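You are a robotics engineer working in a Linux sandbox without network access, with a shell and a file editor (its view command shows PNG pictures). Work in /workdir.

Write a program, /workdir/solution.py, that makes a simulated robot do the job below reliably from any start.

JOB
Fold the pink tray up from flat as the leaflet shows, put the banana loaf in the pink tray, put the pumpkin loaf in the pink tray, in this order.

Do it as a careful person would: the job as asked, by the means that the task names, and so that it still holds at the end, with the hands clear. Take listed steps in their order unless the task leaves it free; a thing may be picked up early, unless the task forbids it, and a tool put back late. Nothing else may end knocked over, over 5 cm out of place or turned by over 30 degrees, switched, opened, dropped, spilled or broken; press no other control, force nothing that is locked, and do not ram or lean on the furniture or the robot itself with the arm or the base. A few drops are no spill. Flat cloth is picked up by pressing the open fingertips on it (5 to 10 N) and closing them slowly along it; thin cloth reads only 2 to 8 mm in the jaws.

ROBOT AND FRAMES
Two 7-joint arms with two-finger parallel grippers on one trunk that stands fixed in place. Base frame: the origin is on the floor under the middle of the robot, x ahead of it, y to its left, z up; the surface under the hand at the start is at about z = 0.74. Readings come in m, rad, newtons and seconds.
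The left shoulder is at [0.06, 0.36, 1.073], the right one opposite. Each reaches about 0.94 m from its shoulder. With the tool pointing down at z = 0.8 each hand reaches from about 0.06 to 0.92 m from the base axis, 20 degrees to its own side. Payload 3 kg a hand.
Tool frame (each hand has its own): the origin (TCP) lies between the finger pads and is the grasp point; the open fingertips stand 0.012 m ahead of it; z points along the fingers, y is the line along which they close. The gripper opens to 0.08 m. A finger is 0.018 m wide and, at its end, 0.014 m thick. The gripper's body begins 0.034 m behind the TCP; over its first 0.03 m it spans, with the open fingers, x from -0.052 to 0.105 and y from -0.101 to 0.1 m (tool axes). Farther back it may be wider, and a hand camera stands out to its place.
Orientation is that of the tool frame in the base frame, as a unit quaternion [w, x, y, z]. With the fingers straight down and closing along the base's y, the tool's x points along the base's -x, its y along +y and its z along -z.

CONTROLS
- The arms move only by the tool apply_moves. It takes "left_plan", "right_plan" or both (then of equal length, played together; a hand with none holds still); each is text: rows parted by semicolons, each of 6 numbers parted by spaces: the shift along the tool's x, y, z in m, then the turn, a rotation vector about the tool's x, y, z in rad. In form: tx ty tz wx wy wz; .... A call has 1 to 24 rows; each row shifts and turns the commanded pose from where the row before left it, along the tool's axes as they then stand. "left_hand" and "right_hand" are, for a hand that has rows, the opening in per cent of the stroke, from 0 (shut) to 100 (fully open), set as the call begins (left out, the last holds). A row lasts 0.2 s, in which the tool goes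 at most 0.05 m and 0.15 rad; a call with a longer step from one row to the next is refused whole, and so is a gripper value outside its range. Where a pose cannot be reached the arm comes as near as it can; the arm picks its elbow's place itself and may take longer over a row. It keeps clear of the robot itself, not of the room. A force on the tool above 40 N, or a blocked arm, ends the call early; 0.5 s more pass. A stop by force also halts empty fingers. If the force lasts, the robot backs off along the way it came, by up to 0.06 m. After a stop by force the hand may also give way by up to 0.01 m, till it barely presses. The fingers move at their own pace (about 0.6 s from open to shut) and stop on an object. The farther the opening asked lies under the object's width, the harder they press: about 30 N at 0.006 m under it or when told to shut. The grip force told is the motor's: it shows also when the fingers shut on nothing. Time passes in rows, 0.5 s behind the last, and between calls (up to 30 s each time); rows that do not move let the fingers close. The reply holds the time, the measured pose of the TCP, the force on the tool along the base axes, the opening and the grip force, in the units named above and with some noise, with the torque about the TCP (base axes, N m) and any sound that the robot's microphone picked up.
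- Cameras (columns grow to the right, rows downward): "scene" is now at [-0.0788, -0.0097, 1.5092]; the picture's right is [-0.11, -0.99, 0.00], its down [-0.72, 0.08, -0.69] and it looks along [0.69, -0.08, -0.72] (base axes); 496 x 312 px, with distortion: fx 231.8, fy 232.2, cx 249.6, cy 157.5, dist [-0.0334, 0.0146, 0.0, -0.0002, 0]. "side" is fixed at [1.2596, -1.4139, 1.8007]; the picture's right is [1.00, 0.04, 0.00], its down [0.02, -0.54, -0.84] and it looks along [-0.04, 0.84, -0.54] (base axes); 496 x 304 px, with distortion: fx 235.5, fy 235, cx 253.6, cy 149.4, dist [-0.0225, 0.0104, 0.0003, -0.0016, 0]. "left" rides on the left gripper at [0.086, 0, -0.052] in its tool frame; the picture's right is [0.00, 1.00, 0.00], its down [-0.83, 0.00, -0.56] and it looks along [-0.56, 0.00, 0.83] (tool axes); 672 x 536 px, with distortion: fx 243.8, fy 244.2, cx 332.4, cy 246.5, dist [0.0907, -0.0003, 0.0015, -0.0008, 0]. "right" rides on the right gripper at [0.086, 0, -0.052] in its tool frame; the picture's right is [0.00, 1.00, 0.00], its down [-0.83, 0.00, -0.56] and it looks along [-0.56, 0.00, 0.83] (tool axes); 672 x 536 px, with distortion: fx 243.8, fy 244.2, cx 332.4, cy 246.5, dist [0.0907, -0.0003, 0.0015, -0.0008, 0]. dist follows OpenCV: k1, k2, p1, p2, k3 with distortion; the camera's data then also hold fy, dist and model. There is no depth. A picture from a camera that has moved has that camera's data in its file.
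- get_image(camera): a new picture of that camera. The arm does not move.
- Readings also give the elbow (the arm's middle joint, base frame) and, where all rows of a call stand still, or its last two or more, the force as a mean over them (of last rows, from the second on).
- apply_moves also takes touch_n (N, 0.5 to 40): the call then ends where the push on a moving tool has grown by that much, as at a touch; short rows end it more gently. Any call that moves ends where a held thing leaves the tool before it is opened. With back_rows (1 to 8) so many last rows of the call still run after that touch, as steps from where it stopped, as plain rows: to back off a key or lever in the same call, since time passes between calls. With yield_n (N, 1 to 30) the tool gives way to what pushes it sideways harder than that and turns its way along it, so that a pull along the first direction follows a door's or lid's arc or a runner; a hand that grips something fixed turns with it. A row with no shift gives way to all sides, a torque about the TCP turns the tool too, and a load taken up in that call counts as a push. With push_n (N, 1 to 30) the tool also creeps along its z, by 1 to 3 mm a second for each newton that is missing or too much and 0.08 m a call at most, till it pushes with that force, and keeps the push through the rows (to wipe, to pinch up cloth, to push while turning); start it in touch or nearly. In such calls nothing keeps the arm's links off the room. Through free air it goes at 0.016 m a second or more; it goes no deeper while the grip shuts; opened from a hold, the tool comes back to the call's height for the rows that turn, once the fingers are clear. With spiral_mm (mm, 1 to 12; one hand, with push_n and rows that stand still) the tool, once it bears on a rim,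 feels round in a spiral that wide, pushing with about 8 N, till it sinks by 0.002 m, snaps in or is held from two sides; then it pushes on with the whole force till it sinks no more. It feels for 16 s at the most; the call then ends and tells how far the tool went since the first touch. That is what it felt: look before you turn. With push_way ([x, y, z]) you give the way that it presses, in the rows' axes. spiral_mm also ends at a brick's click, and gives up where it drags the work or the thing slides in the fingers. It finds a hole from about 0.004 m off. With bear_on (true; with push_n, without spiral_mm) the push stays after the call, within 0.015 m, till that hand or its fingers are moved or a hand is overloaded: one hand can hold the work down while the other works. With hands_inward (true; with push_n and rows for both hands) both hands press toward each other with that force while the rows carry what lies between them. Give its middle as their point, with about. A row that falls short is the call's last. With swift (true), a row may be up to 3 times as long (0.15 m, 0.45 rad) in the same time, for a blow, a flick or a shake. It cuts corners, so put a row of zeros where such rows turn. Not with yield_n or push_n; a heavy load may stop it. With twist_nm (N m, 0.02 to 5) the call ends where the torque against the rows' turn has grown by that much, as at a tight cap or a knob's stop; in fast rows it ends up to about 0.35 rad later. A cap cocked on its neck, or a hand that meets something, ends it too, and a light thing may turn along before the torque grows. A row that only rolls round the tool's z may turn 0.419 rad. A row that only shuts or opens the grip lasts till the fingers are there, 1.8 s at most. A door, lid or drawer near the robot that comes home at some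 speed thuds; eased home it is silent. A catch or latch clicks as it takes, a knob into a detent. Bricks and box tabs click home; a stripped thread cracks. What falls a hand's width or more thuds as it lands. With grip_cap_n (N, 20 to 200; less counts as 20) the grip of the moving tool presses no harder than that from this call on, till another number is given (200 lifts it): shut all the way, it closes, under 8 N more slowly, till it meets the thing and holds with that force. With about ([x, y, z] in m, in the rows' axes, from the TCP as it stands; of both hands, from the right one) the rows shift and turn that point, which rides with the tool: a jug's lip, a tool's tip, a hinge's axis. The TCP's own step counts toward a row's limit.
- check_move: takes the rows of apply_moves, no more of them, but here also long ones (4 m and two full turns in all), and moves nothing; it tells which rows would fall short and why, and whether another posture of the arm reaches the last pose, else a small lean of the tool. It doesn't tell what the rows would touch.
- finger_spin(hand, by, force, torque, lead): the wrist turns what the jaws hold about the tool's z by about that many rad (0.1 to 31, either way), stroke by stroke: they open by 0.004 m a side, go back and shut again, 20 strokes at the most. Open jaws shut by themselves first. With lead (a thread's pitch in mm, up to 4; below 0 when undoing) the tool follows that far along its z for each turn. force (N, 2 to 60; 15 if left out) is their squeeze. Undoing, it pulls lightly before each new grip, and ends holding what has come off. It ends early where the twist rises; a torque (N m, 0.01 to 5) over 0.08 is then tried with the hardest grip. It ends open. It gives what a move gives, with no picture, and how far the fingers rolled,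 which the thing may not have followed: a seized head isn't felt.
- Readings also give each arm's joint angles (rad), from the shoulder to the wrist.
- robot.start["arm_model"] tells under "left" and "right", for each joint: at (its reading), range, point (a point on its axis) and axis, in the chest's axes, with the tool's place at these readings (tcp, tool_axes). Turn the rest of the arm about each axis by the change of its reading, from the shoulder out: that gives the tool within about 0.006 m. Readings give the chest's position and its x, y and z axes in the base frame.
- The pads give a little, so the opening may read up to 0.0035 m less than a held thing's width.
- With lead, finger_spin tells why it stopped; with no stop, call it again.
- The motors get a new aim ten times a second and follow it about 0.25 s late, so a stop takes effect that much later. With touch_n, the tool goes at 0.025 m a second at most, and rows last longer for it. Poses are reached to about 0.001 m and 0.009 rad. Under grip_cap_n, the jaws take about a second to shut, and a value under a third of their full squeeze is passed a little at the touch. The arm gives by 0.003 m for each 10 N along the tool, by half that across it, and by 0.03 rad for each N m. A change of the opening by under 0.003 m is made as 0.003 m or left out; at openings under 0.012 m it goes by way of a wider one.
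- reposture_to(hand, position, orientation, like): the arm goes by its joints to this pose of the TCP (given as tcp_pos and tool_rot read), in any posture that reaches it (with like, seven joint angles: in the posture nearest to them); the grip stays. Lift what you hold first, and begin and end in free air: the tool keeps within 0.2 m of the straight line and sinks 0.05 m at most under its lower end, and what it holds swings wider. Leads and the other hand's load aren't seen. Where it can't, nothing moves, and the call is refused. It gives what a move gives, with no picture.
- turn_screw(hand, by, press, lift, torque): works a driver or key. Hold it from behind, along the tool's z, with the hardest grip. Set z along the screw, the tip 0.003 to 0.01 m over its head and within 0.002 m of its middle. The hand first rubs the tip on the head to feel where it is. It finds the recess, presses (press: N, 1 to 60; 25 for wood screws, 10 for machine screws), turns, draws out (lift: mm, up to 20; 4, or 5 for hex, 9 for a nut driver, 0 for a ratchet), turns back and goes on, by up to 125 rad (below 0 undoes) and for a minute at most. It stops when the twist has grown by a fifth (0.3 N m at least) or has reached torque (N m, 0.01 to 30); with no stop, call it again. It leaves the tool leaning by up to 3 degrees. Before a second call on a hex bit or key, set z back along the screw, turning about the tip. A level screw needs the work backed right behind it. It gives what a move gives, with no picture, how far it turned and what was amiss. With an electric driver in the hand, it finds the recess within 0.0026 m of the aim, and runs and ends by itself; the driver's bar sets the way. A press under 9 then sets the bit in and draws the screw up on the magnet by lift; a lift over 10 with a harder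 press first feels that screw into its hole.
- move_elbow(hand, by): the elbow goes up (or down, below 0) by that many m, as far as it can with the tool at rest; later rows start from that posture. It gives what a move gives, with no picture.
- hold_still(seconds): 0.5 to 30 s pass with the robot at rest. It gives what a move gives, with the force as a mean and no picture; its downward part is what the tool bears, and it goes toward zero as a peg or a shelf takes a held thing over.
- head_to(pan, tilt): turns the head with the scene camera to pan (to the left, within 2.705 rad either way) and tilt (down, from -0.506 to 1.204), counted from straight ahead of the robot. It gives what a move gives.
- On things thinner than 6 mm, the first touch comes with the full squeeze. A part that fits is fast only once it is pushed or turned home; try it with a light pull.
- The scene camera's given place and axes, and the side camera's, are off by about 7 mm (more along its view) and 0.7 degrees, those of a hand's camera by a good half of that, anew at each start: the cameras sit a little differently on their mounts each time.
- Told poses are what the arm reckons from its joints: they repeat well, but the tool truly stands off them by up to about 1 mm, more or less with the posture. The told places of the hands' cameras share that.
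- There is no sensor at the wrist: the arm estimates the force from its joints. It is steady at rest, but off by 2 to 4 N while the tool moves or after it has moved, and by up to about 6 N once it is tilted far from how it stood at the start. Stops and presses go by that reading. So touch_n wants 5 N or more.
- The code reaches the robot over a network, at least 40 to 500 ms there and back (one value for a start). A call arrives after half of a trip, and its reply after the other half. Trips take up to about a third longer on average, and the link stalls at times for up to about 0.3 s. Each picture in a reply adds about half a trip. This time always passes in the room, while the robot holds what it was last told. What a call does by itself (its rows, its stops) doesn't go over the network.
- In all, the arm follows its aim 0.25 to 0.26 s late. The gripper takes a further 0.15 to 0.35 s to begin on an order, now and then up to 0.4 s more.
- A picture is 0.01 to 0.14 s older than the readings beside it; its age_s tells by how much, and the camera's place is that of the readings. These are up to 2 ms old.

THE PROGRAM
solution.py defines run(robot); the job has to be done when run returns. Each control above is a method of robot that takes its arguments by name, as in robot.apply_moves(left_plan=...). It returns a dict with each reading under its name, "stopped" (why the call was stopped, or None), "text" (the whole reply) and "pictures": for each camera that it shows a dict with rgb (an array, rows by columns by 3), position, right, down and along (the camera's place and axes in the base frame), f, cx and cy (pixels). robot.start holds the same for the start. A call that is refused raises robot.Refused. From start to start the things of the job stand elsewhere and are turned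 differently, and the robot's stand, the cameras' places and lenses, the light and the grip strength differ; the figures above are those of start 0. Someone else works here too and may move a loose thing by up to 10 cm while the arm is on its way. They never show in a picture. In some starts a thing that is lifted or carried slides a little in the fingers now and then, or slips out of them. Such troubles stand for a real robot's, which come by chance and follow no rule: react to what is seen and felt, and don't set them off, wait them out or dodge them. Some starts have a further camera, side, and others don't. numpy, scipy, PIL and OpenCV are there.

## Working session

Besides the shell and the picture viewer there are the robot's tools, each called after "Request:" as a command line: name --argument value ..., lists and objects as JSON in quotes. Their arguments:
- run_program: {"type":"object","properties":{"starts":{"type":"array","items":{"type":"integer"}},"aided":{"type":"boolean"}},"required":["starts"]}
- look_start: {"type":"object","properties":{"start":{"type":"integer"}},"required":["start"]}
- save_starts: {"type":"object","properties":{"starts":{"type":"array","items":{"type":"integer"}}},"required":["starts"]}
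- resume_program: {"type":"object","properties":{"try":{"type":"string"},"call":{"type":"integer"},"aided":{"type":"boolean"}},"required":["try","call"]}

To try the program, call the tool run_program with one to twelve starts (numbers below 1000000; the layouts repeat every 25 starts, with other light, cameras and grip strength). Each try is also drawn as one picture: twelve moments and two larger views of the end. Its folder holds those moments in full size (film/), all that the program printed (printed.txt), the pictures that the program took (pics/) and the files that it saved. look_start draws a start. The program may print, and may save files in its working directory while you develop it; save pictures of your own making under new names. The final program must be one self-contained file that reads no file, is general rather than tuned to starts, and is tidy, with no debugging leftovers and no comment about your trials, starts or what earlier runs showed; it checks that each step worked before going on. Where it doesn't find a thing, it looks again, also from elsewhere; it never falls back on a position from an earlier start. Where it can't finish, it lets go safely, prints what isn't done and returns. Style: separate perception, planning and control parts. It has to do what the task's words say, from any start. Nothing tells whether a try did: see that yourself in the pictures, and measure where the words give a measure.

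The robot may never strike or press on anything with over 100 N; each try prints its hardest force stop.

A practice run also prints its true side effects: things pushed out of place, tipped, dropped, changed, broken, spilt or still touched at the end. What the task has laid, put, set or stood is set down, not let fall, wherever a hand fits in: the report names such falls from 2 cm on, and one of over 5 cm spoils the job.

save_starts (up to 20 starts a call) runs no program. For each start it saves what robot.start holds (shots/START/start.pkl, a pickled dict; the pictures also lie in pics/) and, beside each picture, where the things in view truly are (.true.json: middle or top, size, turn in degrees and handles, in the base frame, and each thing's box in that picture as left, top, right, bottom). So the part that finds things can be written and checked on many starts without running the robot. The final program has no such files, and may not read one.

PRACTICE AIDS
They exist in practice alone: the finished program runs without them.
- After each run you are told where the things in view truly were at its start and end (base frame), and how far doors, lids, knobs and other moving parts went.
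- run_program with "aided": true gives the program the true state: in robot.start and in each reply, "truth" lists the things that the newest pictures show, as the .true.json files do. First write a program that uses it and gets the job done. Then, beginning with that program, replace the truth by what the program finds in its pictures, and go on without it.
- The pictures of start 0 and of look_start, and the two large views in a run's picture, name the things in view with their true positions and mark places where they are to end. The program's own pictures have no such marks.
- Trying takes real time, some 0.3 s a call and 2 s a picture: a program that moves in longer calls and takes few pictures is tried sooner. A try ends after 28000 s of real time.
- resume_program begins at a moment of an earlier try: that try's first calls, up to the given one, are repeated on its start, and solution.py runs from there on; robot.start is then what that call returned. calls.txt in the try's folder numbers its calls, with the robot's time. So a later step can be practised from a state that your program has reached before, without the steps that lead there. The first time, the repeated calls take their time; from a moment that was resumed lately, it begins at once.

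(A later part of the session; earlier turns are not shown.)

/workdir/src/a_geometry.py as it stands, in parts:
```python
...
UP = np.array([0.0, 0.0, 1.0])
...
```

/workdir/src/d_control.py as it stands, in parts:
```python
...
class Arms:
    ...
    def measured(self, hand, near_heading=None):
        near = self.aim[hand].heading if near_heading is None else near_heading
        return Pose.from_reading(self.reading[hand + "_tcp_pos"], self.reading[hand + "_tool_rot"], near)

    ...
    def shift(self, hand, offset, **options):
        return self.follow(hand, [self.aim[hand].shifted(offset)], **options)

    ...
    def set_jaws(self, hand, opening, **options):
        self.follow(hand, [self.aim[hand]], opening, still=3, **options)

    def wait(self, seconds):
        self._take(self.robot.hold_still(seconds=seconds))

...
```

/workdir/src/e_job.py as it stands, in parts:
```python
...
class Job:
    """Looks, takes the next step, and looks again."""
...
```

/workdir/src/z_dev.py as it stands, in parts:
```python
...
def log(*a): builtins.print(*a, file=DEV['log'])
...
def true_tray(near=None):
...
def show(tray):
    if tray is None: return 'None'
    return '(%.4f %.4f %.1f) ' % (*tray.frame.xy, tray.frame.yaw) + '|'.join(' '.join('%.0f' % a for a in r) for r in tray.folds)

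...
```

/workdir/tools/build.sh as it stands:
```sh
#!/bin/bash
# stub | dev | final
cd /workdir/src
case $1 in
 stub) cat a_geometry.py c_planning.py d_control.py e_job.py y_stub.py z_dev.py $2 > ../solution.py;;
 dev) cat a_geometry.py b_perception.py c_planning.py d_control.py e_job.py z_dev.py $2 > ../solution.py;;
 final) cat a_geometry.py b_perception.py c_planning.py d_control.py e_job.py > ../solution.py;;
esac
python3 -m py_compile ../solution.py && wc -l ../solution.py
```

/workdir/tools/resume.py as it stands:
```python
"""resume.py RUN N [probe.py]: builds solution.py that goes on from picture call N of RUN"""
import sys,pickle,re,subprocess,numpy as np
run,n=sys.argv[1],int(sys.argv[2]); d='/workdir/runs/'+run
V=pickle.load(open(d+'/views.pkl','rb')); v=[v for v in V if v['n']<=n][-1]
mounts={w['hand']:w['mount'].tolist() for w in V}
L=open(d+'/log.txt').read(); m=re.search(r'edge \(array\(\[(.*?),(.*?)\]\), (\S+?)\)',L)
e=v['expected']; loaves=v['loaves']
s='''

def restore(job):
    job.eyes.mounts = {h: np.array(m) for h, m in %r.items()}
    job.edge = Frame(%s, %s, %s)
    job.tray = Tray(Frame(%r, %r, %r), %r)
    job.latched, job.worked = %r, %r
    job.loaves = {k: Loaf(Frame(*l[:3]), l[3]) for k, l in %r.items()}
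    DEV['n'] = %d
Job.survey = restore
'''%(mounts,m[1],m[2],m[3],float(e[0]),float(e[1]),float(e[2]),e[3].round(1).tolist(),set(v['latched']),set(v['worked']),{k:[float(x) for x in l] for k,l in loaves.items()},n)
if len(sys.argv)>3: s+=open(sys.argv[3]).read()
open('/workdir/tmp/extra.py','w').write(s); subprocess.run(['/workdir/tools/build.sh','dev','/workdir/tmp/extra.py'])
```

```bash
cd /workdir; cut -c1-210 runs/042_start33/log.txt
```

```text
   NOTE #0 taken
#0-401 t=662 surveying
   see #406 (0.6135 0.2195 -89.0) 89 83 90|90 90 90|89 90 85|0 0 0 m0.06 err [-0.5  0.5  1. ] fold 2
left [0.1429, 0.2361, 1.3631] [1.548, 0.346, -1.319, 2.22, 0.438, 0.883, -0.04]
right [0.039, -0.3142, 1.3962] [-0.281, -0.326, 0.49, 2.641, 0.211, 0.799, 0.038]
   mv ['left'] tip [-0.1618 -0.4973  0.2285] op 0.0000 ff 14.6 [1.1, -0.2, 1.2] (0.6140 0.2190 -90.0) 89 84 90|90 88 92|88 90 85|0 -0 0
   mv ['left'] tip [-0.1617 -0.4974  0.2285] op 0.0000 ff 14.6 [1.2, -0.5, 1.1] (0.6140 0.2190 -90.0) 89 84 90|90 88 92|88 90 85|0 -0 0
   mv ['left'] tip [-0.1618 -0.4974  0.2285] op 0.0000 ff 15.0 [1.1, -0.4, 1.1] (0.6150 0.2200 -89.0) 89 84 90|90 88 92|88 90 85|0 -0 0
   mv ['right'] tip [-0.1941 -0.0462  0.1093] op 0.0401 ff 0.3 [0.3, -2.7, -0.7] (0.6160 0.2200 -89.0) 89 84 90|90 88 92|88 90 85|0 -0 0
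   mv ['right'] tip [-0.1692 -0.047  -0.0052] op 0.0401 ff 0.0 [-1.7, -1.1, -0.1] (0.6160 0.2200 -89.0) 89 84 90|90 88 92|88 90 85|-1 -0 0
   mv ['right'] tip [-0.0648 -0.0465  0.1086] op 0.0403 ff 0.4 [-2.5, -1.1, -0.4] (0.6170 0.2180 -87.0) 89 89 90|90 88 92|88 90 89|82 7 6
   mv ['right'] tip [-0.2153 -0.0442  0.0438] op 0.0401 ff 0.0 [0.2, -0.6, 1.4] (0.6150 0.2200 -89.0) 89 86 90|90 88 92|88 90 86|41 1 1
   mv ['right'] tip [-0.067  -0.0451  0.025 ] op 0.0403 ff 0.6 [1.6, -0.8, 5.0] (0.6150 0.2200 -89.0) 89 90 90|90 88 92|88 90 90|90 100 34
   mv ['left'] tip [-0.0671 -0.0448  0.0248] op 0.0403 ff 1.5 [1.9, -0.1, 4.8] (0.6150 0.2200 -89.0) 89 90 90|90 88 92|88 90 90|90 100 34
   mv ['left'] tip [-0.067  -0.045   0.0248] op 0.0403 ff 0.2 [1.7, 0.7, 3.7] (0.6140 0.2200 -89.0) 89 90 90|90 88 92|88 90 90|90 99 34
   mv ['left'] tip [-0.0674 -0.0454  0.0247] op 0.0403 ff 0.8 [2.0, -0.6, 3.4] (0.6130 0.2190 -89.0) 89 90 90|90 88 92|88 90 90|90 100 33
   mv ['right'] tip [-0.0732 -0.045   0.0174] op 0.0403 ff 0.5 [2.1, -1.7, 4.3] (0.6080 0.2190 -90.0) 89 90 90|90 88 92|88 90 90|90 100 42
   mv ['right'] tip [-0.073  -0.046   0.0169] op 0.0094 ff 20.8 [0.9, 0.1, 1.4] (0.6210 0.2210 -89.0) 89 90 90|90 88 92|88 90 90|90 74 106
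   mv ['right'] tip [-0.0795 -0.0454  0.0168] op 0.0094 ff 21.3 [1.3, -0.5, 0.6] (0.6140 0.2210 -89.0) 89 90 90|90 88 92|88 90 90|90 74 106
   NOTE #454 heard: click, click
   mv ['right'] tip [-0.0788 -0.0451  0.0156] op 0.0094 ff 20.6 [-2.8, -8.7, 23.5] (0.6140 0.2220 -89.0) 89 90 90|90 88 92|89 90 90|90 80 100
   mv ['right'] tip [-0.0789 -0.045   0.0156] op 0.0094 ff 21.0 [1.2, -0.6, 7.9] (0.6140 0.2220 -89.0) 89 90 90|90 88 92|89 90 90|90 81 100
   mv ['right'] tip [-0.0789 -0.0451  0.0156] op 0.0305 ff 0.1 [1.1, -1.2, 0.8] (0.6150 0.2210 -89.0) 89 90 90|90 88 92|89 90 90|90 81 98
   mv ['right'] tip [-0.0803 -0.0464  0.0878] op 0.0305 ff 0.1 [-0.1, 0.5, -1.3] (0.6150 0.2210 -89.0) 89 90 90|90 88 92|89 90 90|90 81 98
   mv ['right'] tip [-0.0802 -0.0012  0.0902] op 0.0000 ff 14.9 [0.4, -1.2, -1.7] (0.6150 0.2210 -89.0) 89 90 90|90 88 92|89 90 90|90 81 98
   mv ['right'] tip [-0.0805 -0.0005  0.0701] op 0.0000 ff 15.2 [0.3, -0.6, 1.2] (0.6150 0.2210 -89.0) 89 90 90|90 88 92|89 90 90|90 81 98
   mv ['right'] tip [-0.0804 -0.0007  0.0704] op 0.0000 ff 14.3 [0.3, -0.6, 1.3] (0.6150 0.2210 -89.0) 89 90 90|90 88 92|89 90 90|90 81 98
   mv ['right'] tip [-0.0798 -0.0006  0.0567] op 0.0000 ff 14.9 [0.8, 0.3, 2.1] (0.6150 0.2220 -89.0) 89 90 90|90 88 92|89 90 90|90 81 98
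   mv ['right'] tip [-0.0784 -0.0007  0.0556] op 0.0000 ff 14.5 [-2.2, -7.2, 23.5] (0.6150 0.2220 -89.0) 89 90 90|90 88 92|89 90 90|90 89 90
   mv ['right'] tip [-0.0799 -0.0011  0.1121] op 0.0000 ff 14.9 [1.1, 0.0, -1.0] (0.6150 0.2220 -89.0) 89 90 90|90 88 92|89 90 90|90 89 90
#406-482 t=761 x
left [0.2649, 0.3179, 1.324] [0.449, 0.48, -0.67, 1.97, 0.396, 0.829, -2.864]
   NOTE #483 left hand out of reach, approached as far as the arm can: row 1
763.3 [0.261, 0.3401, 1.3301] [0.3, 0.433, -0.508, 1.977, 0.283, 0.805, -2.791]
right [0.3181, -0.193, 1.184] [0.386, 1.033, 0.763, 1.264, -0.728, 1.119, -0.38]
   NOTE #484 right hand out of reach, approached as far as the arm can: row 1
764.9 [0.2849, -0.1649, 1.2068] [0.604, 0.909, 0.403, 1.288, -0.379, 1.018, -0.525]
>> Stopping: probe.
>> Not done: putting the banana loaf in the tray, putting the pumpkin loaf in the tray.
>> END real 144
```

```bash
cd /workdir && cat > tmp/p2.py <<'E'
def probe(job):
    L = job.arms.reading; log(L['text'])
    for c in ('right', 'scene'):
        job.arms.robot.r.get_image(camera=c)
    job.arms.robot.get_image(camera='right'); log(show(true_tray(job.tray)))
    job.arms.wait(1.0); L = job.arms.reading; log('op', L['right_opening'], L['right_finger_force'], L['right_force'])
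    job.arms.robot.get_image(camera='right'); log(show(true_tray(job.tray)))
    raise SystemExit
Job.fold_tray = probe
E
python3 tools/resume.py 041_start33 431 tmp/p2.py
```

```text
1600 ../solution.py
```

Request:
resume_program --try "041_start33" --call 431 --aided true

```text
start 33: the program ran to its end; ended at 720 s after 5 calls; force stops 0; side effects: sale tray left side is still touched; sale tray left inner is still touched; picture: runs/043_start33/film.png
truly, at the start (base frame, m): pink tray middle [0.704, 0.226, 0.741], turned 128.0 degrees; banana loaf middle [0.711, -0.059, 0.771], turned 171.0 degrees; pink tray inside top [0.701, 0.224, 0.743], turned 128.0 degrees; pumpkin loaf middle [0.697, -0.15, 0.771], turned 171.0 degrees; loaf board middle [0.704, -0.105, 0.744], turned 171.0 degrees; pink tray right inner wall middle [0.601, 0.36, 0.741], turned to 0.0 degrees (shut 90.0, open 0.0); pink tray right wall top middle [0.619, 0.337, 0.741], turned to 0.0 degrees (shut 90.0, open 0.0); pink tray right back ear middle [0.551, 0.254, 0.741], turned to 0.0 degrees (shut 90.0, open 0.0); pink tray right outer wall middle [0.637, 0.313, 0.741], turned to 0.0 degrees (shut 90.0, open 0.0); pink tray right front ear middle [0.717, 0.381, 0.741], turned to 0.0 degrees (shut 90.0, open 0.0); pink tray left back ear middle [0.692, 0.071, 0.741], turned to 0.0 degrees (shut 90.0, open 0.0); pink tray back wall middle [0.621, 0.162, 0.741], turned to 0.0 degrees (shut 90.0, open 0.0); pink tray front wall middle [0.788, 0.29, 0.741], turned to 0.0 degrees (shut 90.0, open 0.0); pink tray left inner wall middle [0.808, 0.092, 0.741], turned to 0.0 degrees (shut 90.0, open 0.0); pink tray left wall top middle [0.79, 0.115, 0.741],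 turned to 0.0 degrees (shut 90.0, open 0.0); pink tray left outer wall middle [0.772, 0.139, 0.741], turned to 0.0 degrees (shut 90.0, open 0.0)
truly, at the end (base frame, m): pink tray middle [0.615, 0.22, 0.741], turned 1.0 degrees; banana loaf middle [0.711, -0.059, 0.771], turned 171.0 degrees; pink tray inside top [0.615, 0.224, 0.743], turned 1.0 degrees; pumpkin loaf middle [0.697, -0.15, 0.771], turned 171.0 degrees; pink tray left front ear middle [0.536, 0.175, 0.767], turned to 89.7 degrees (shut 90.0, open 0.0); pink tray left inner wall middle [0.545, 0.219, 0.77], turned to 84.7 degrees (shut 90.0, open 0.0); pink tray left outer wall middle [0.532, 0.219, 0.768], turned to 89.9 degrees (shut 90.0, open 0.0); pink tray left wall top middle [0.535, 0.219, 0.795], turned to 81.1 degrees (shut 90.0, open 0.0); pink tray front wall middle [0.616, 0.141, 0.768], turned to 88.9 degrees (shut 90.0, open 0.0); pink tray left back ear middle [0.534, 0.263, 0.768], turned to 89.7 degrees (shut 90.0, open 0.0); pink tray back wall middle [0.614, 0.3, 0.768], turned to 87.9 degrees (shut 90.0, open 0.0); pink tray right front ear middle [0.696, 0.178, 0.767], turned to 89.6 degrees (shut 90.0, open 0.0); pink tray right inner wall middle [0.691, 0.222, 0.769], turned to 91.5 degrees (shut 90.0, open 0.0); pink tray right wall top middle [0.695, 0.222, 0.795], turned to 87.7 degrees (shut 90.0, open 0.0); pink tray right outer wall middle [0.698, 0.222, 0.768], turned to 89.5 degrees (shut 90.0, open 0.0); pink tray right back ear middle [0.694, 0.266, 0.768], turned to 89.6 degrees (shut 90.0, open 0.0)
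truly, parts that move: pink tray right inner wall turns from 90 (shut) to 0 (open) degrees: 0 at the start, 0 to 109.2 on the way, 91.5 at the end; pink tray right wall top turns from 90 (shut) to 0 (open) degrees: 0 at the start, -0.2 to 99.2 on the way, 87.7 at the end; pink tray right back ear turns from 90 (shut) to 0 (open) degrees: 0 at the start, -10 to 161.1 on the way, 89.6 at the end; pink tray right outer wall turns from 90 (shut) to 0 (open) degrees: 0 at the start, -0.1 to 90.5 on the way, 89.5 at the end; pink tray right front ear turns from 90 (shut) to 0 (open) degrees: 0 at the start, -8.9 to 162.4 on the way, 89.6 at the end; pink tray left back ear turns from 90 (shut) to 0 (open) degrees: 0 at the start, -10 to 162.4 on the way, 89.7 at the end; pink tray back wall turns from 90 (shut) to 0 (open) degrees: 0 at the start, 0 to 141.2 on the way, 87.9 at the end; pink tray front wall turns from 90 (shut) to 0 (open) degrees: 0 at the start, 0 to 140.7 on the way, 88.9 at the end
```

```bash
cd /workdir && d=$(ls -d runs/*_start33 | tail -1); echo $d; cut -c1-200 $d/log.txt | grep -v joint; ls $d/pics
```

```text
runs/043_start33
#0-431 t=715 surveying
time_s: 715.4
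left_tcp_pos: [0.6572, 0.47, 0.9125]
left_tool_rot: [-0.001, 0.936, 0.353, 0.0]
left_force: [-0.8, -0.3, -2.0]
left_mean force: [-0.73, -0.29, -1.9]
left_moment: [0.0, 0.01, -0.07]
left_opening: 0.03
left_finger_force: 0.0
left_elbow: [0.264, 0.3141, 1.3239]
right_tcp_pos: [0.5405, 0.1735, 0.7678]
right_tool_rot: [-0.003, 0.713, -0.701, 0.003]
right_force: [0.9, -1.4, 2.0]
right_mean force: [1.11, -1.39, 1.71]
right_moment: [0.23, -0.25, 0.02]
right_opening: 0.0194
right_finger_force: 17.7
right_elbow: [0.3421, -0.216, 1.1541]
chest position: [-0.0002, 0.0, 1.0731]
chest axes: [[1.0, 0.0, 0.0001], [0.0, 1.0, 0.0], [-0.0001, 0.0, 1.0]]
head pan, tilt: [0.072, 0.778]
(0.6150 0.2200 -89.0) 89 90 90|90 88 92|88 90 90|90 82 84
op 0.0192 16.7 [0.7, -1.4, 2.0]
(0.6150 0.2200 -89.0) 89 90 90|90 88 92|88 90 90|90 81 85
483_right.json
483_right.png
484_scene.json
484_scene.png
485_right.json
485_right.png
487_right.json
487_right.png
```

View /workdir/runs/043_start33/pics/485_right.png

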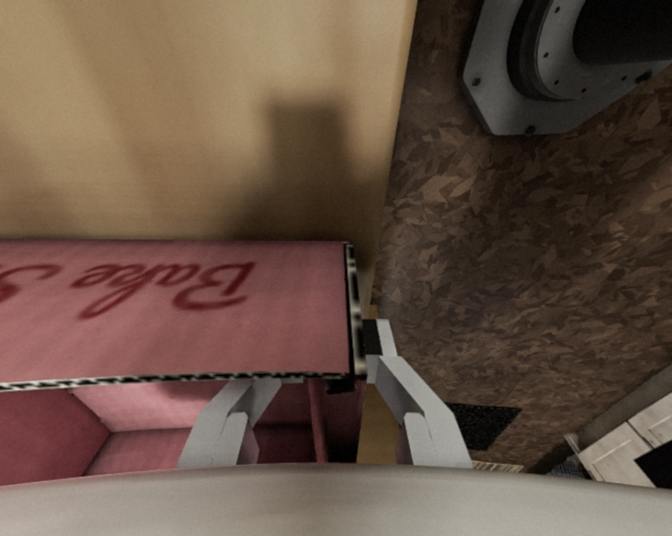

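```bash
cd /workdir && cat > tmp/p2.py <<'E'
def probe(job):
    A = job.arms; A.aim['right'] = A.measured('right', 270)
    def st(tag):
        A.robot.get_image(camera='right'); L = A.reading
        log(tag, 'z %.4f op %.4f ff %.1f' % (A.measured('right').tip_height, L['right_opening'], L['right_finger_force']), L['right_force'], show(true_tray(job.tray)))
    st('start')
    for dz in (0, 0, 0, -0.006, 0, 0.012, 0, -0.006):
        A.set_jaws('right', 0.04); A.shift('right', UP * dz, step=0.003, still=1); st('open')
        A.set_jaws('right', 0.0); st('   shut')
    raise SystemExit
Job.fold_tray = probe
E
python3 tools/resume.py 041_start33 431 tmp/p2.py; grep -h "held #" runs/041_start*/log.txt | head -3; grep -h "^right_finger\|^left_finger" runs/0*/printed.txt | sort | uniq -c | head
```

```text
1602 ../solution.py
      held #483 tip 0.0302 op 0.0496 ff 2.5 F [-0.6, -1.4, 0.1] 
      held #484 tip 0.0301 op 0.0496 ff 2.6 F [-0.7, -1.3, 0.1] 
      held #486 tip 0.0443 op 0.0495 ff 2.5 F [-0.9, -2.4, -2.1] 
      1 left_finger_force: 0.0
      1 left_finger_force: 0.1
      1 left_finger_force: 23.2
      3 right_finger_force: 0.0
```

Request:
resume_program --try "041_start33" --call 431 --aided true

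```text
start 33: the program ran to its end; ended at 778 s after 65 calls; force stops 0; side effects: sale tray left side is still touched; sale tray left inner is still touched; picture: runs/044_start33/film.png
truly, at the start (base frame, m): pink tray middle [0.704, 0.226, 0.741], turned 128.0 degrees; banana loaf middle [0.711, -0.059, 0.771], turned 171.0 degrees; pink tray inside top [0.701, 0.224, 0.743], turned 128.0 degrees; pumpkin loaf middle [0.697, -0.15, 0.771], turned 171.0 degrees; loaf board middle [0.704, -0.105, 0.744], turned 171.0 degrees; pink tray right inner wall middle [0.601, 0.36, 0.741], turned to 0.0 degrees (shut 90.0, open 0.0); pink tray right wall top middle [0.619, 0.337, 0.741], turned to 0.0 degrees (shut 90.0, open 0.0); pink tray right back ear middle [0.551, 0.254, 0.741], turned to 0.0 degrees (shut 90.0, open 0.0); pink tray right outer wall middle [0.637, 0.313, 0.741], turned to 0.0 degrees (shut 90.0, open 0.0); pink tray right front ear middle [0.717, 0.381, 0.741], turned to 0.0 degrees (shut 90.0, open 0.0); pink tray left back ear middle [0.692, 0.071, 0.741], turned to 0.0 degrees (shut 90.0, open 0.0); pink tray back wall middle [0.621, 0.162, 0.741], turned to 0.0 degrees (shut 90.0, open 0.0); pink tray front wall middle [0.788, 0.29, 0.741], turned to 0.0 degrees (shut 90.0, open 0.0); pink tray left inner wall middle [0.808, 0.092, 0.741], turned to 0.0 degrees (shut 90.0, open 0.0); pink tray left wall top middle [0.79, 0.115, 0.741], turned to 0.0 degrees (shut 90.0, open 0.0); pink tray left outer wall middle [0.772, 0.139, 0.741], turned to 0.0 degrees (shut 90.0, open 0.0)
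truly, at the end (base frame, m): pink tray middle [0.62, 0.221, 0.742], turned 1.0 degrees; banana loaf middle [0.711, -0.059, 0.771], turned 171.0 degrees; pink tray inside top [0.62, 0.225, 0.743], turned 1.0 degrees; pumpkin loaf middle [0.697, -0.15, 0.771], turned 171.0 degrees; pink tray left front ear middle [0.54, 0.176, 0.767], turned to 89.7 degrees (shut 90.0, open 0.0); pink tray left outer wall middle [0.536, 0.22, 0.768], turned to 89.6 degrees (shut 90.0, open 0.0); pink tray left inner wall middle [0.543, 0.22, 0.769], turned to 95.4 degrees (shut 90.0, open 0.0); pink tray left wall top middle [0.54, 0.22, 0.795], turned to 85.1 degrees (shut 90.0, open 0.0); pink tray front wall middle [0.621, 0.142, 0.768], turned to 89.4 degrees (shut 90.0, open 0.0); pink tray back wall middle [0.618, 0.301, 0.768], turned to 89.4 degrees (shut 90.0, open 0.0); pink tray right inner wall middle [0.696, 0.223, 0.769], turned to 91.5 degrees (shut 90.0, open 0.0); pink tray right wall top middle [0.7, 0.223, 0.795], turned to 87.7 degrees (shut 90.0, open 0.0); pink tray right outer wall middle [0.703, 0.223, 0.768], turned to 89.5 degrees (shut 90.0, open 0.0); pink tray right back ear middle [0.699, 0.267, 0.767], turned to 89.6 degrees (shut 90.0, open 0.0); loaf board middle [0.704, -0.105, 0.744], turned 171.0 degrees
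truly, parts that move: pink tray right inner wall turns from 90 (shut) to 0 (open) degrees: 0 at the start, 0 to 91.5 on the way, 91.5 at the end; pink tray right wall top turns from 90 (shut) to 0 (open) degrees: 0 at the start, 0 to 87.7 on the way, 87.7 at the end; pink tray right back ear turns from 90 (shut) to 0 (open) degrees: 0 at the start, 0 to 89.6 on the way, 89.6 at the end; pink tray right outer wall turns from 90 (shut) to 0 (open) degrees: 0 at the start, 0 to 89.5 on the way, 89.5 at the end; pink tray right front ear turns from 90 (shut) to 0 (open) degrees: 0 at the start, 0 to 0 on the way, 0 at the end; pink tray left back ear turns from 90 (shut) to 0 (open) degrees: 0 at the start, 0 to 0 on the way, 0 at the end; pink tray back wall turns from 90 (shut) to 0 (open) degrees: 0 at the start, 0 to 89.4 on the way, 89.4 at the end; pink tray front wall turns from 90 (shut) to 0 (open) degrees: 0 at the start, 0 to 89.4 on the way, 89.4 at the end
```

```bash
cd /workdir && d=$(ls -d runs/*_start33 | tail -1); echo $d; cut -c1-200 $d/log.txt | grep -v joint
```

```text
runs/044_start33
#0-431 t=715 surveying
start z 0.0158 op 0.0194 ff 17.7 [0.9, -1.4, 2.0] (0.6150 0.2200 -89.0) 89 90 0|90 88 92|88 90 0|90 82 83
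open z 0.0155 op 0.0403 ff 0.4 [1.2, -0.7, 1.0] (0.6090 0.2200 -90.0) 89 90 0|90 88 92|88 90 0|87 82 65
   shut z 0.0159 op 0.0094 ff 20.7 [1.3, 0.4, 1.4] (0.6190 0.2210 -89.0) 89 90 0|90 88 92|88 90 0|90 74 106
open z 0.0147 op 0.0403 ff 0.0 [1.0, 0.2, 0.3] (0.6190 0.2210 -89.0) 89 90 0|90 88 92|88 90 0|90 80 100
   NOTE #447 heard: click, click
   shut z 0.0148 op 0.0094 ff 20.9 [0.9, 0.1, 0.3] (0.6190 0.2210 -89.0) 89 90 0|90 88 92|89 90 0|90 80 100
open z 0.0147 op 0.0403 ff 0.0 [0.9, 0.1, 0.3] (0.6190 0.2210 -89.0) 89 90 0|90 88 92|89 90 0|90 80 99
   shut z 0.0148 op 0.0094 ff 21.2 [1.0, 0.1, 0.3] (0.6190 0.2210 -89.0) 89 90 0|90 88 92|89 90 0|90 81 99
open z 0.0106 op 0.0403 ff 0.0 [0.8, -0.9, 3.1] (0.6190 0.2210 -89.0) 89 90 0|90 88 92|89 90 0|90 81 98
   shut z 0.0104 op 0.0094 ff 21.8 [0.4, -1.3, 3.8] (0.6200 0.2210 -89.0) 89 90 0|90 88 92|89 90 0|90 82 98
open z 0.0104 op 0.0403 ff 0.0 [0.2, -1.2, 4.0] (0.6200 0.2210 -89.0) 89 90 0|90 88 92|89 90 0|90 82 97
   shut z 0.0103 op 0.0094 ff 21.4 [0.1, -1.4, 4.1] (0.6200 0.2210 -89.0) 89 90 0|90 88 92|89 90 0|90 84 97
open z 0.0210 op 0.0403 ff 0.1 [0.0, -1.6, -1.3] (0.6200 0.2220 -89.0) 89 90 0|90 88 92|89 90 0|90 84 96
   shut z 0.0210 op 0.0096 ff 20.9 [0.0, -1.7, -1.1] (0.6200 0.2220 -89.0) 89 90 0|90 88 92|89 90 0|90 84 96
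open z 0.0210 op 0.0396 ff 0.2 [-0.1, -1.6, -1.3] (0.6200 0.2220 -89.0) 89 90 0|90 88 92|89 90 0|90 84 95
   shut z 0.0210 op 0.0096 ff 20.8 [-0.2, -1.7, -1.3] (0.6200 0.2220 -89.0) 89 90 0|90 88 92|89 90 0|90 84 96
open z 0.0148 op 0.0396 ff 0.1 [-0.8, -1.5, 1.2] (0.6200 0.2220 -89.0) 89 90 0|90 88 92|89 90 0|90 84 95
   shut z 0.0151 op 0.0094 ff 21.1 [-0.8, -1.6, 1.2] (0.6200 0.2210 -89.0) 89 90 0|90 88 92|89 90 0|90 85 95
```

```bash
cd /workdir; wc -l src/*; cat src/a_geometry.py src/c_planning.py
```

```text
  155 src/a_geometry.py
  443 src/b_perception.py
  307 src/c_planning.py
  295 src/d_control.py
  289 src/e_job.py
   15 src/y_stub.py
   92 src/z_dev.py
 1596 total
"""Folds the pink tray up from its flat blank and puts the banana and the pumpkin loaf in it.

The blank is brought to the table's front edge, where a finger gets under each panel in turn:
end walls up, corner ears in, side flaps rolled over and latched. Before every step the hand
cameras measure the tray's place and folds, and the next step follows from what they show.

Lengths are in metres and angles in degrees. Heights in a Frame count from the table top.
"""
from collections import Counter, namedtuple
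from contextlib import suppress

import cv2
import numpy as np
from scipy.spatial.transform import Rotation

# ======================================================================================
# Dimensions and geometry
# ======================================================================================

TABLE_Z = 0.74
SHOULDERS = {"left": np.array([0.06, 0.36]), "right": np.array([0.06, -0.36])}
TIP = 0.012                 # fingertips ahead of the TCP
FINGER_THICKNESS = 0.014
FINGER_WIDTH = 0.018

CARD = 0.003                # thickness of the blank
WALL_HINGE = 0.079          # from the tray's middle to an end wall's crease
FLAP_HINGE = 0.083          # from the tray's middle to a side flap's crease
TRAY_HEIGHT = 0.057
END_SIDES, FLAP_SIDES = (0, 2), (1, 3)

LOAF_LENGTH, LOAF_WIDTH, LOAF_HEIGHT = 0.112, 0.054, 0.046
BOARD_HEIGHT = 0.008
LOAVES = ("banana", "pumpkin")

UP = np.array([0.0, 0.0, 1.0])


class Setback(Exception):
    """A step did not go as planned; the hands withdraw and the scene is looked at again."""


class Slip(Setback):
    """The robot reports that the held thing has left the fingers."""


def wrap(angle, period=360.0):
    return (angle + period / 2) % period - period / 2


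def cos_sin(angle):
    return np.cos(np.radians(angle)), np.sin(np.radians(angle))


def rotation(vector):
    """Matrix of a rotation vector."""
    return cv2.Rodrigues(np.radians(np.asarray(vector, float)))[0]


def rotation_vector(matrix):
    return np.degrees(Rotation.from_matrix(matrix).as_rotvec())


class Pose:
    """A tool pose: the TCP, the heading of the camera's side and a lean from straight down.

    Headings are not wrapped, so that they also tell how far the wrist is wound.
    """

    def __init__(self, position, heading, lean=(0, 0, 0)):
        self.position = np.array(position, float)
        self.heading = float(heading)
        self.lean = np.array(lean, float)
        self.axes = rotation(self.lean) @ rotation(UP * heading) @ np.diag([1.0, -1.0, -1.0])

    @classmethod
    def from_reading(cls, position, quaternion, near_heading):
        axes = Rotation.from_quat(np.roll(quaternion, -1)).as_matrix()
        pivot = np.cross(-UP, axes[:, 2])
        sine = np.linalg.norm(pivot)
        lean = pivot / max(sine, 1e-12) * np.degrees(np.arctan2(sine, -axes[2, 2]))
        side = rotation(-lean) @ axes[:, 0]
        heading = np.degrees(np.arctan2(side[1], side[0]))
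        return cls(position, near_heading + wrap(heading - near_heading), lean)

    @property
    def tip_height(self):
        return self.point([0, 0, TIP])[2] - TABLE_Z

    def point(self, in_tool):
        return self.position + self.axes @ np.asarray(in_tool, float)

    def shifted(self, offset):
        return Pose(self.position + offset, self.heading, self.lean)

    def toward(self, other, share):
        return Pose(self.position + share * (other.position - self.position),
                    self.heading + share * (other.heading - self.heading),
                    self.lean + share * (other.lean - self.lean))


class Frame:
    """A place and a direction on the table top."""

    def __init__(self, x, y, yaw):
        self.xy = np.array([x, y], float)
        self.yaw = float(yaw)
        self.origin = np.array([x, y, TABLE_Z])
        self.axes = rotation(UP * yaw)

    def to_base(self, points):
        return self.origin + np.asarray(points, float) @ self.axes.T

    def from_base(self, points):
        return (np.asarray(points, float) - self.origin) @ self.axes

    def moved(self, x=0.0, y=0.0, yaw=0.0):
        """The frame shifted along its own axes and turned."""
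        return Frame(*self.to_base([x, y, 0])[:2], self.yaw + yaw)

    def toward(self, other, share):
        return Frame(*(self.xy + share * (other.xy - self.xy)),
                     self.yaw + share * (other.yaw - self.yaw))

    def distance(self, other):
        return np.linalg.norm(self.xy - other.xy)

    def pose(self, point, heading, lean=(0, 0, 0), contact=(0, 0, TIP)):
        """The pose that puts the tool's contact point on a point of this frame."""
        pose = Pose([0, 0, 0], heading + self.yaw, self.axes @ np.asarray(lean, float))
        return pose.shifted(self.to_base(point) - pose.point(contact))


class Tray:
    """The tray's frame and its twelve folds, 0 when flat and 90 when finished.

    Side k lies in the direction 90 k of the frame. A row of folds is (wall, clockwise ear,
    anticlockwise ear) for an end side and (outer wall, top, inner wall) for a flap side.
    """

    def __init__(self, frame, folds=None):
        self.frame = frame
        self.folds = np.zeros((4, 3)) if folds is None else np.array(folds, float)

    def with_side(self, side, row):
        folds = self.folds.copy()
        folds[side] = row
        return Tray(self.frame, folds)

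    def facing(self, side):
        """The tray's frame turned so that the side lies toward -x."""
        return Frame(*self.frame.xy, wrap(self.frame.yaw + 90 * side + 180))


Loaf = namedtuple("Loaf", "frame base")     # x along its length; height of its underside


# ======================================================================================
# Planning
# ======================================================================================

WALL_LIFTED = 30            # a finger gets behind a wall that stands this steep
WALL_UPRIGHT = 76
EAR_TUCKED = 72
WORK_INSET = 0.095          # the tray's middle behind the table's edge, so that a side overhangs
SWEEP_RADIUS = 0.218        # of the flat flaps when the tray turns
HOVER = 0.09                # fingertip height that clears the tray and the loaves
LEFT_HEADINGS = (-45, 275)
WALL_OVERBEND = 151         # the card springs back to a little under a right angle from these
EAR_OVERBEND = 163

Step = namedtuple("Step", "kind side fold")


def next_step(tray, latched):
    """The next fold in the leaflet's order, on the side nearest the robot; None when done."""
    def nearest_first(sides):
        return sorted(sides, key=lambda side: abs(tray.facing(side).yaw))

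    ends, flaps, folds = nearest_first(END_SIDES), nearest_first(FLAP_SIDES), tray.folds
    flaps_begun = bool(latched) or any(folds[side, 0] > 25 for side in flaps)
    ears_begun = flaps_begun or any(folds[side, 1:].max() > 40 for side in ends)
    if not ears_begun:
        for side in ends:
            if folds[side, 0] < WALL_UPRIGHT:
                return Step("lift wall" if folds[side, 0] < WALL_LIFTED else "crease wall", side, 0)
    if not flaps_begun:
        for side in ends:
            for fold in (1, 2):
                if folds[side, fold] < EAR_TUCKED:
                    return Step("tuck ear", side, fold)
    for side in flaps:
        if side not in latched:
            return Step("latch flap" if is_rolled(tray, side) else "roll flap", side, 0)
    return None


def is_rolled(tray, side):
    outer, top, inner = tray.folds[side]
    return outer > 75 and outer + top + inner > 240


def after_latching(tray, side):
    """The tray as it stands once the flap on that side holds the walls and its two ears square."""
    folds = tray.folds.copy()
    folds[side] = 90
    folds[END_SIDES, 0] = 89
    folds[(side - 1) % 4, 2] = folds[(side + 1) % 4, 1] = 90
    return Tray(tray.frame, folds)


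def room_around(point, loaves):
    """Distance from a point to the nearest loaf, with the board that lies under it."""
    room = np.inf
    for loaf in loaves:
        offset = np.abs(loaf.frame.from_base([*point, TABLE_Z])[:2])
        room = min(room, np.linalg.norm(np.maximum(offset - [0.085, 0.049], 0)))
    return room


def place_along_edge(edge, inset, least_y, room, loaves):
    """The first place from least_y leftward, inset behind the edge, with that much room."""
    for y in np.arange(least_y, least_y + 0.3, 0.005):
        place = edge.moved(inset, y)
        if room_around(place.xy, loaves) >= room:
            return place
    raise Setback("there is no room for the tray")


def work_place(edge, loaves):
    return place_along_edge(edge, WORK_INSET, 0.19, SWEEP_RADIUS, loaves)


def loading_place(edge, loaves):
    """Well on the table and as near the loaves as leaves room for the hand."""
    for inset in (0.15, 0.13, 0.11):
        place = place_along_edge(edge, inset, 0.0, 0.115, loaves)
        if np.linalg.norm(place.xy - SHOULDERS["right"]) < 0.74:
            break
    return place


def suits_loading(frame, edge, loaves):
    return (np.linalg.norm(frame.xy - SHOULDERS["right"]) < 0.78 and edge.from_base(frame.origin)[0] > 0.104
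            and room_around(frame.xy, loaves) > 0.1)


def is_placed(frame, place, slack):
    offset = place.from_base(frame.origin)
    return (abs(offset[0]) < 0.007 * slack and abs(offset[1]) < 0.012 * slack
            and abs(wrap(frame.yaw - place.yaw)) < 4 * slack)


def rest_pose(hand):
    return Pose([0.46, 0.54 if hand == "left" else -0.28, 0.98], 180)


def view_pose(hand, target, heading, height=0.23):
    """A pose from which the hand's camera looks over a point of the table."""
    reach = np.asarray(target) - [0.04, 0] - SHOULDERS[hand]
    reach *= min(1, 0.72 / np.linalg.norm(reach))
    return Pose([*(SHOULDERS[hand] + reach), TABLE_Z + height], heading)


def wall_grip(frame, outward, heading, angle, along=0.0, tilt=0.0, radius=0.038):
    """The pose that pinches the end wall lying in the direction outward and standing at angle.

    along shifts the grip and tilt leans the fingers, both to the left of that direction.
    """
    normal = np.array([*cos_sin(outward), 0])
    tangent = np.cross(UP, normal)
    lean = rotation_vector(rotation((90 - angle) * tangent) @ rotation(-tilt * normal))
    cos, sin = cos_sin(angle)
    point = normal * (WALL_HINGE + radius * cos) + along * tangent + UP * (radius * sin + CARD / 2)
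    return frame.pose(point, heading, lean, contact=(0, 0, 0))


def carry_path(tray, side, place, contents):
    """Poses of the left hand that turn the side to the robot and bring the tray to the place.

    Of the walls that stand free of the contents and the ways round, it takes those that wind
    the wrist least.
    """
    start = tray.facing(side)
    shortest = wrap(place.yaw - start.yaw)
    options = []
    for wall in END_SIDES:
        if tray.folds[wall, 0] < 60 or any(tray.facing(wall).from_base(loaf.frame.origin)[0] < 0 for loaf in contents):
            continue
        outward = 180 + 90 * (wall - side)
        for turn in (shortest, shortest - 360 * np.sign(shortest)):
            for heading in range(outward - 630, outward + 631, 180):
                ends = np.array([0, turn]) + heading + start.yaw
                if LEFT_HEADINGS[0] <= ends.min() and ends.max() <= LEFT_HEADINGS[1]:
                    far = start.to_base([*(WALL_HINGE * np.array(cos_sin(outward))), 0])[:2]
                    cost = (np.abs(ends - 130).max() + abs(turn)
                            + 1000 * np.linalg.norm(far - SHOULDERS["left"]))
                    options.append((cost, wall, outward, heading, turn))
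    if not options:
        raise Setback("no wall can be gripped to turn the tray")
    _, wall, outward, heading, turn = min(options)
    goal = Frame(*place.xy, start.yaw + turn)
    return [wall_grip(start.toward(goal, share), outward, heading, tray.folds[wall, 0])
            for share in np.linspace(0, 1, int(abs(turn) / 10) + 2)]


def swivel_paths(frame, place):
    """Poses of two fingertips that stand on the flaps and take the flat blank to the place."""
    goal = Frame(*place.xy, frame.yaw + np.clip(1.1 * wrap(place.yaw - frame.yaw), -50, 50))
    paths = {}
    for hand, sign in (("left", 1), ("right", -1)):
        spot = rotation(UP * (goal.yaw - frame.yaw) / 2) @ [0, sign * 0.12, CARD]
        paths[hand] = []
        for share in np.linspace(0, 1, 7):
            now = frame.toward(goal, share)
            under = Frame(*now.to_base(spot)[:2], place.yaw)
            paths[hand].append(under.pose([0, 0, CARD], 180 - sign * 90, (-10 * sign, -8, 0)))
    return paths


def round_hinge(hinge, radius, angle):
    """(x, z) of a point on the front panel when that stands at the angle."""
    cos, sin = cos_sin(angle)
    return -hinge - radius * cos, CARD / 2 + radius * sin


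SCOOP_OPENING = 0.05


def scoop_paths(frame):
    """The right hand's way under the overhanging end wall, up with it and out again."""
    def at(x, z):
        return frame.pose([x, -0.062, z], 270, (0, -28, 0), (0, SCOOP_OPENING / 2, TIP))

    def arc(*angles):
        return [at(*round_hinge(WALL_HINGE, 0.04, angle)) for angle in angles]

    return ([at(-0.16, 0.08), at(-0.16, -0.016)],
            [at(-0.124, -0.017)] + arc(0, 20, 40, 60, 80, 95),
            arc(70, 45) + [at(-0.15, 0.03)])


def crease_paths(frame, top):
    """The left hand's way behind the lifted end wall, over to the angle top and back."""
    def at(x, z, lean=0.0):
        return frame.pose([x, 0.05, z], 180, (0, -lean, 0), (-FINGER_WIDTH / 2, 0, TIP))

    def arc(*angles):
        poses = []
        for angle in angles:
            x, z = round_hinge(WALL_HINGE, 0.04, angle)
            cos, sin = cos_sin(angle)
            poses.append(at(x - sin * CARD / 2, z - cos * CARD / 2, np.interp(angle, [35, 75], [12, 0])))
        return poses

    return ([at(-0.145, HOVER, 12), at(-0.145, 0.02, 12)],
            arc(30, 55, 75, 95, 115, 135, top),
            arc(135, 115, 95, 70))


def ear_paths(frame, sign, wall_angle, top):
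    """A closed hand's way behind the front ear (sign 1: left), round to the angle top and back."""
    hinge = np.array([-WALL_HINGE - 0.035 / np.tan(np.radians(wall_angle)), sign * WALL_HINGE])

    def at(angle, z=0.028):
        cos, sin = cos_sin(angle)
        along, behind = np.array([sin, sign * cos]), np.array([-cos, sign * sin])
        stand_off = 0.016 * abs(cos) + FINGER_WIDTH / 2 * abs(sin) + CARD / 2
        point = hinge + 0.048 * along + stand_off * behind
        return frame.pose([*point, z], 180 - 90 * sign, (-20 * sign, 0, 0))

    return ([at(-40, 0.085), at(-40)],
            [at(angle) for angle in np.linspace(-20, top, 9)],
            [at(angle) for angle in (140, 115, 90, 65)] + [at(65, 0.085)])


FLAP_OPENING = 0.04
FLAP_GRIP_Y = -0.045


def flap_pose(frame, x, z, lean, trailing=False, side_lean=10):
    """The right hand with its leading or trailing finger at (x, z) from the front flap's crease."""
    across = FLAP_OPENING / 2 if trailing else -FLAP_OPENING / 2 - FINGER_THICKNESS
    return frame.pose([x - FLAP_HINGE, FLAP_GRIP_Y, z], 270, (side_lean, -lean, 0), (0, across, TIP))


def flap_lift_paths(frame):
    """The right hand's way under the overhanging flap, up with it and out again."""
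    def at(x, z, lean):
        return flap_pose(frame, x, z, lean, trailing=True)

    def arc(*stations):
        return [at(*round_hinge(0, 0.1, angle), lean) for angle, lean in stations]

    return ([at(-0.128, 0.1, 28), at(-0.128, 0.01, 28), at(-0.118, -0.006, 28), at(-0.104, -0.014, 28)],
            arc((0, 28), (20, 28), (40, 28), (60, 25), (80, 20), (90, 20)),
            arc((65, 20), (40, 20)) + [at(-0.105, 0.065, 20), at(-0.105, 0.115, 20)])


def flap_roll_paths(frame):
    """The right hand's way behind the lifted flap, and on to curl it over the ears."""
    rise = [(*round_hinge(0, 0.097, angle), 20) for angle in (35, 50, 65, 80, 100)]
    curl = [(0.033, 0.083, 17), (0.043, 0.068, 15), (0.046, 0.055, 15), (0.048, 0.042, 15), (0.048, 0.03, 12)]
    return ([flap_pose(frame, -0.1, 0.125, 20), flap_pose(frame, -0.1, 0.055, 20)],
            [flap_pose(frame, *station) for station in rise + curl])


def latch_pose(frame):
    """The open right hand astride the rolled front flap."""
    return flap_pose(frame, 0.044, 0.016, 0, side_lean=0)


LOAF_GRIP_HEIGHT = 0.036    # the TCP over the loaf's underside
LOAF_CARRY = TRAY_HEIGHT + 0.014        # height of a carried loaf's underside
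LOAF_ASIDE = 0.047          # across the tray: the first loaf lies against an end wall


def loaf_grip(loaf, rise=0.0):
    """The right hand's pose across the middle of a loaf; near the end of its reach it leans outward."""
    reach = np.append(loaf.frame.xy - SHOULDERS["right"], 0)
    distance = np.linalg.norm(reach)
    lean = np.cross(reach / distance, UP) * np.interp(distance, [0.785, 0.835], [0, 12])
    height = TABLE_Z + loaf.base + LOAF_GRIP_HEIGHT + rise
    return Pose([*loaf.frame.xy, height], 215 + wrap(loaf.frame.yaw - 215, 180), lean)


def loaf_in_grip(pose):
    """Where a loaf is when the hand at this pose holds it as planned."""
    return Loaf(Frame(*pose.position[:2], pose.heading), pose.position[2] - TABLE_Z - LOAF_GRIP_HEIGHT)


def front_flap(tray):
    return min(FLAP_SIDES, key=lambda side: abs(tray.facing(side).yaw))


def lies_in_tray(loaf, tray):
    corners = [[x * LOAF_LENGTH / 2, y * LOAF_WIDTH / 2, 0] for x in (-1, 1) for y in (-1, 1)]
    return np.abs(tray.frame.from_base(loaf.frame.to_base(corners))[:, :2]).max() < FLAP_HINGE + 0.005


def room_beside(frame, loaf):
    """Which way across the tray a loaf lies (1: left), and how far its inner side is from the middle."""
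    offset = frame.from_base(loaf.frame.origin)[1]
    cos, sin = np.abs(cos_sin(loaf.frame.yaw - frame.yaw))
    return (1 if offset > -0.005 else -1), abs(offset) - LOAF_WIDTH / 2 * cos - 0.01 * sin


def free_berth(frame, contents):
    """Where across the tray the next loaf is set down so that the fingers fit in on both sides of it."""
    return -0.023 * room_beside(frame, contents[0])[0] if contents else 0.016


def nudge_path(frame, loaf):
    """The closed fingers' way down beside the first loaf and across, till it lies against the wall."""
    sign, _ = room_beside(frame, loaf)
    x, y, _ = frame.from_base(loaf.frame.origin)

    def at(across, rise=0.0):
        return frame.pose([np.clip(x, -0.03, 0.03), sign * across, CARD + 0.02 + rise], 180)

    start, end = max(sign * y - 0.062, -0.048), LOAF_ASIDE - 0.041
    return [at(start, 0.06), at(start)], [at(end)], [at(end - 0.015), at(end - 0.015, 0.07)]
```

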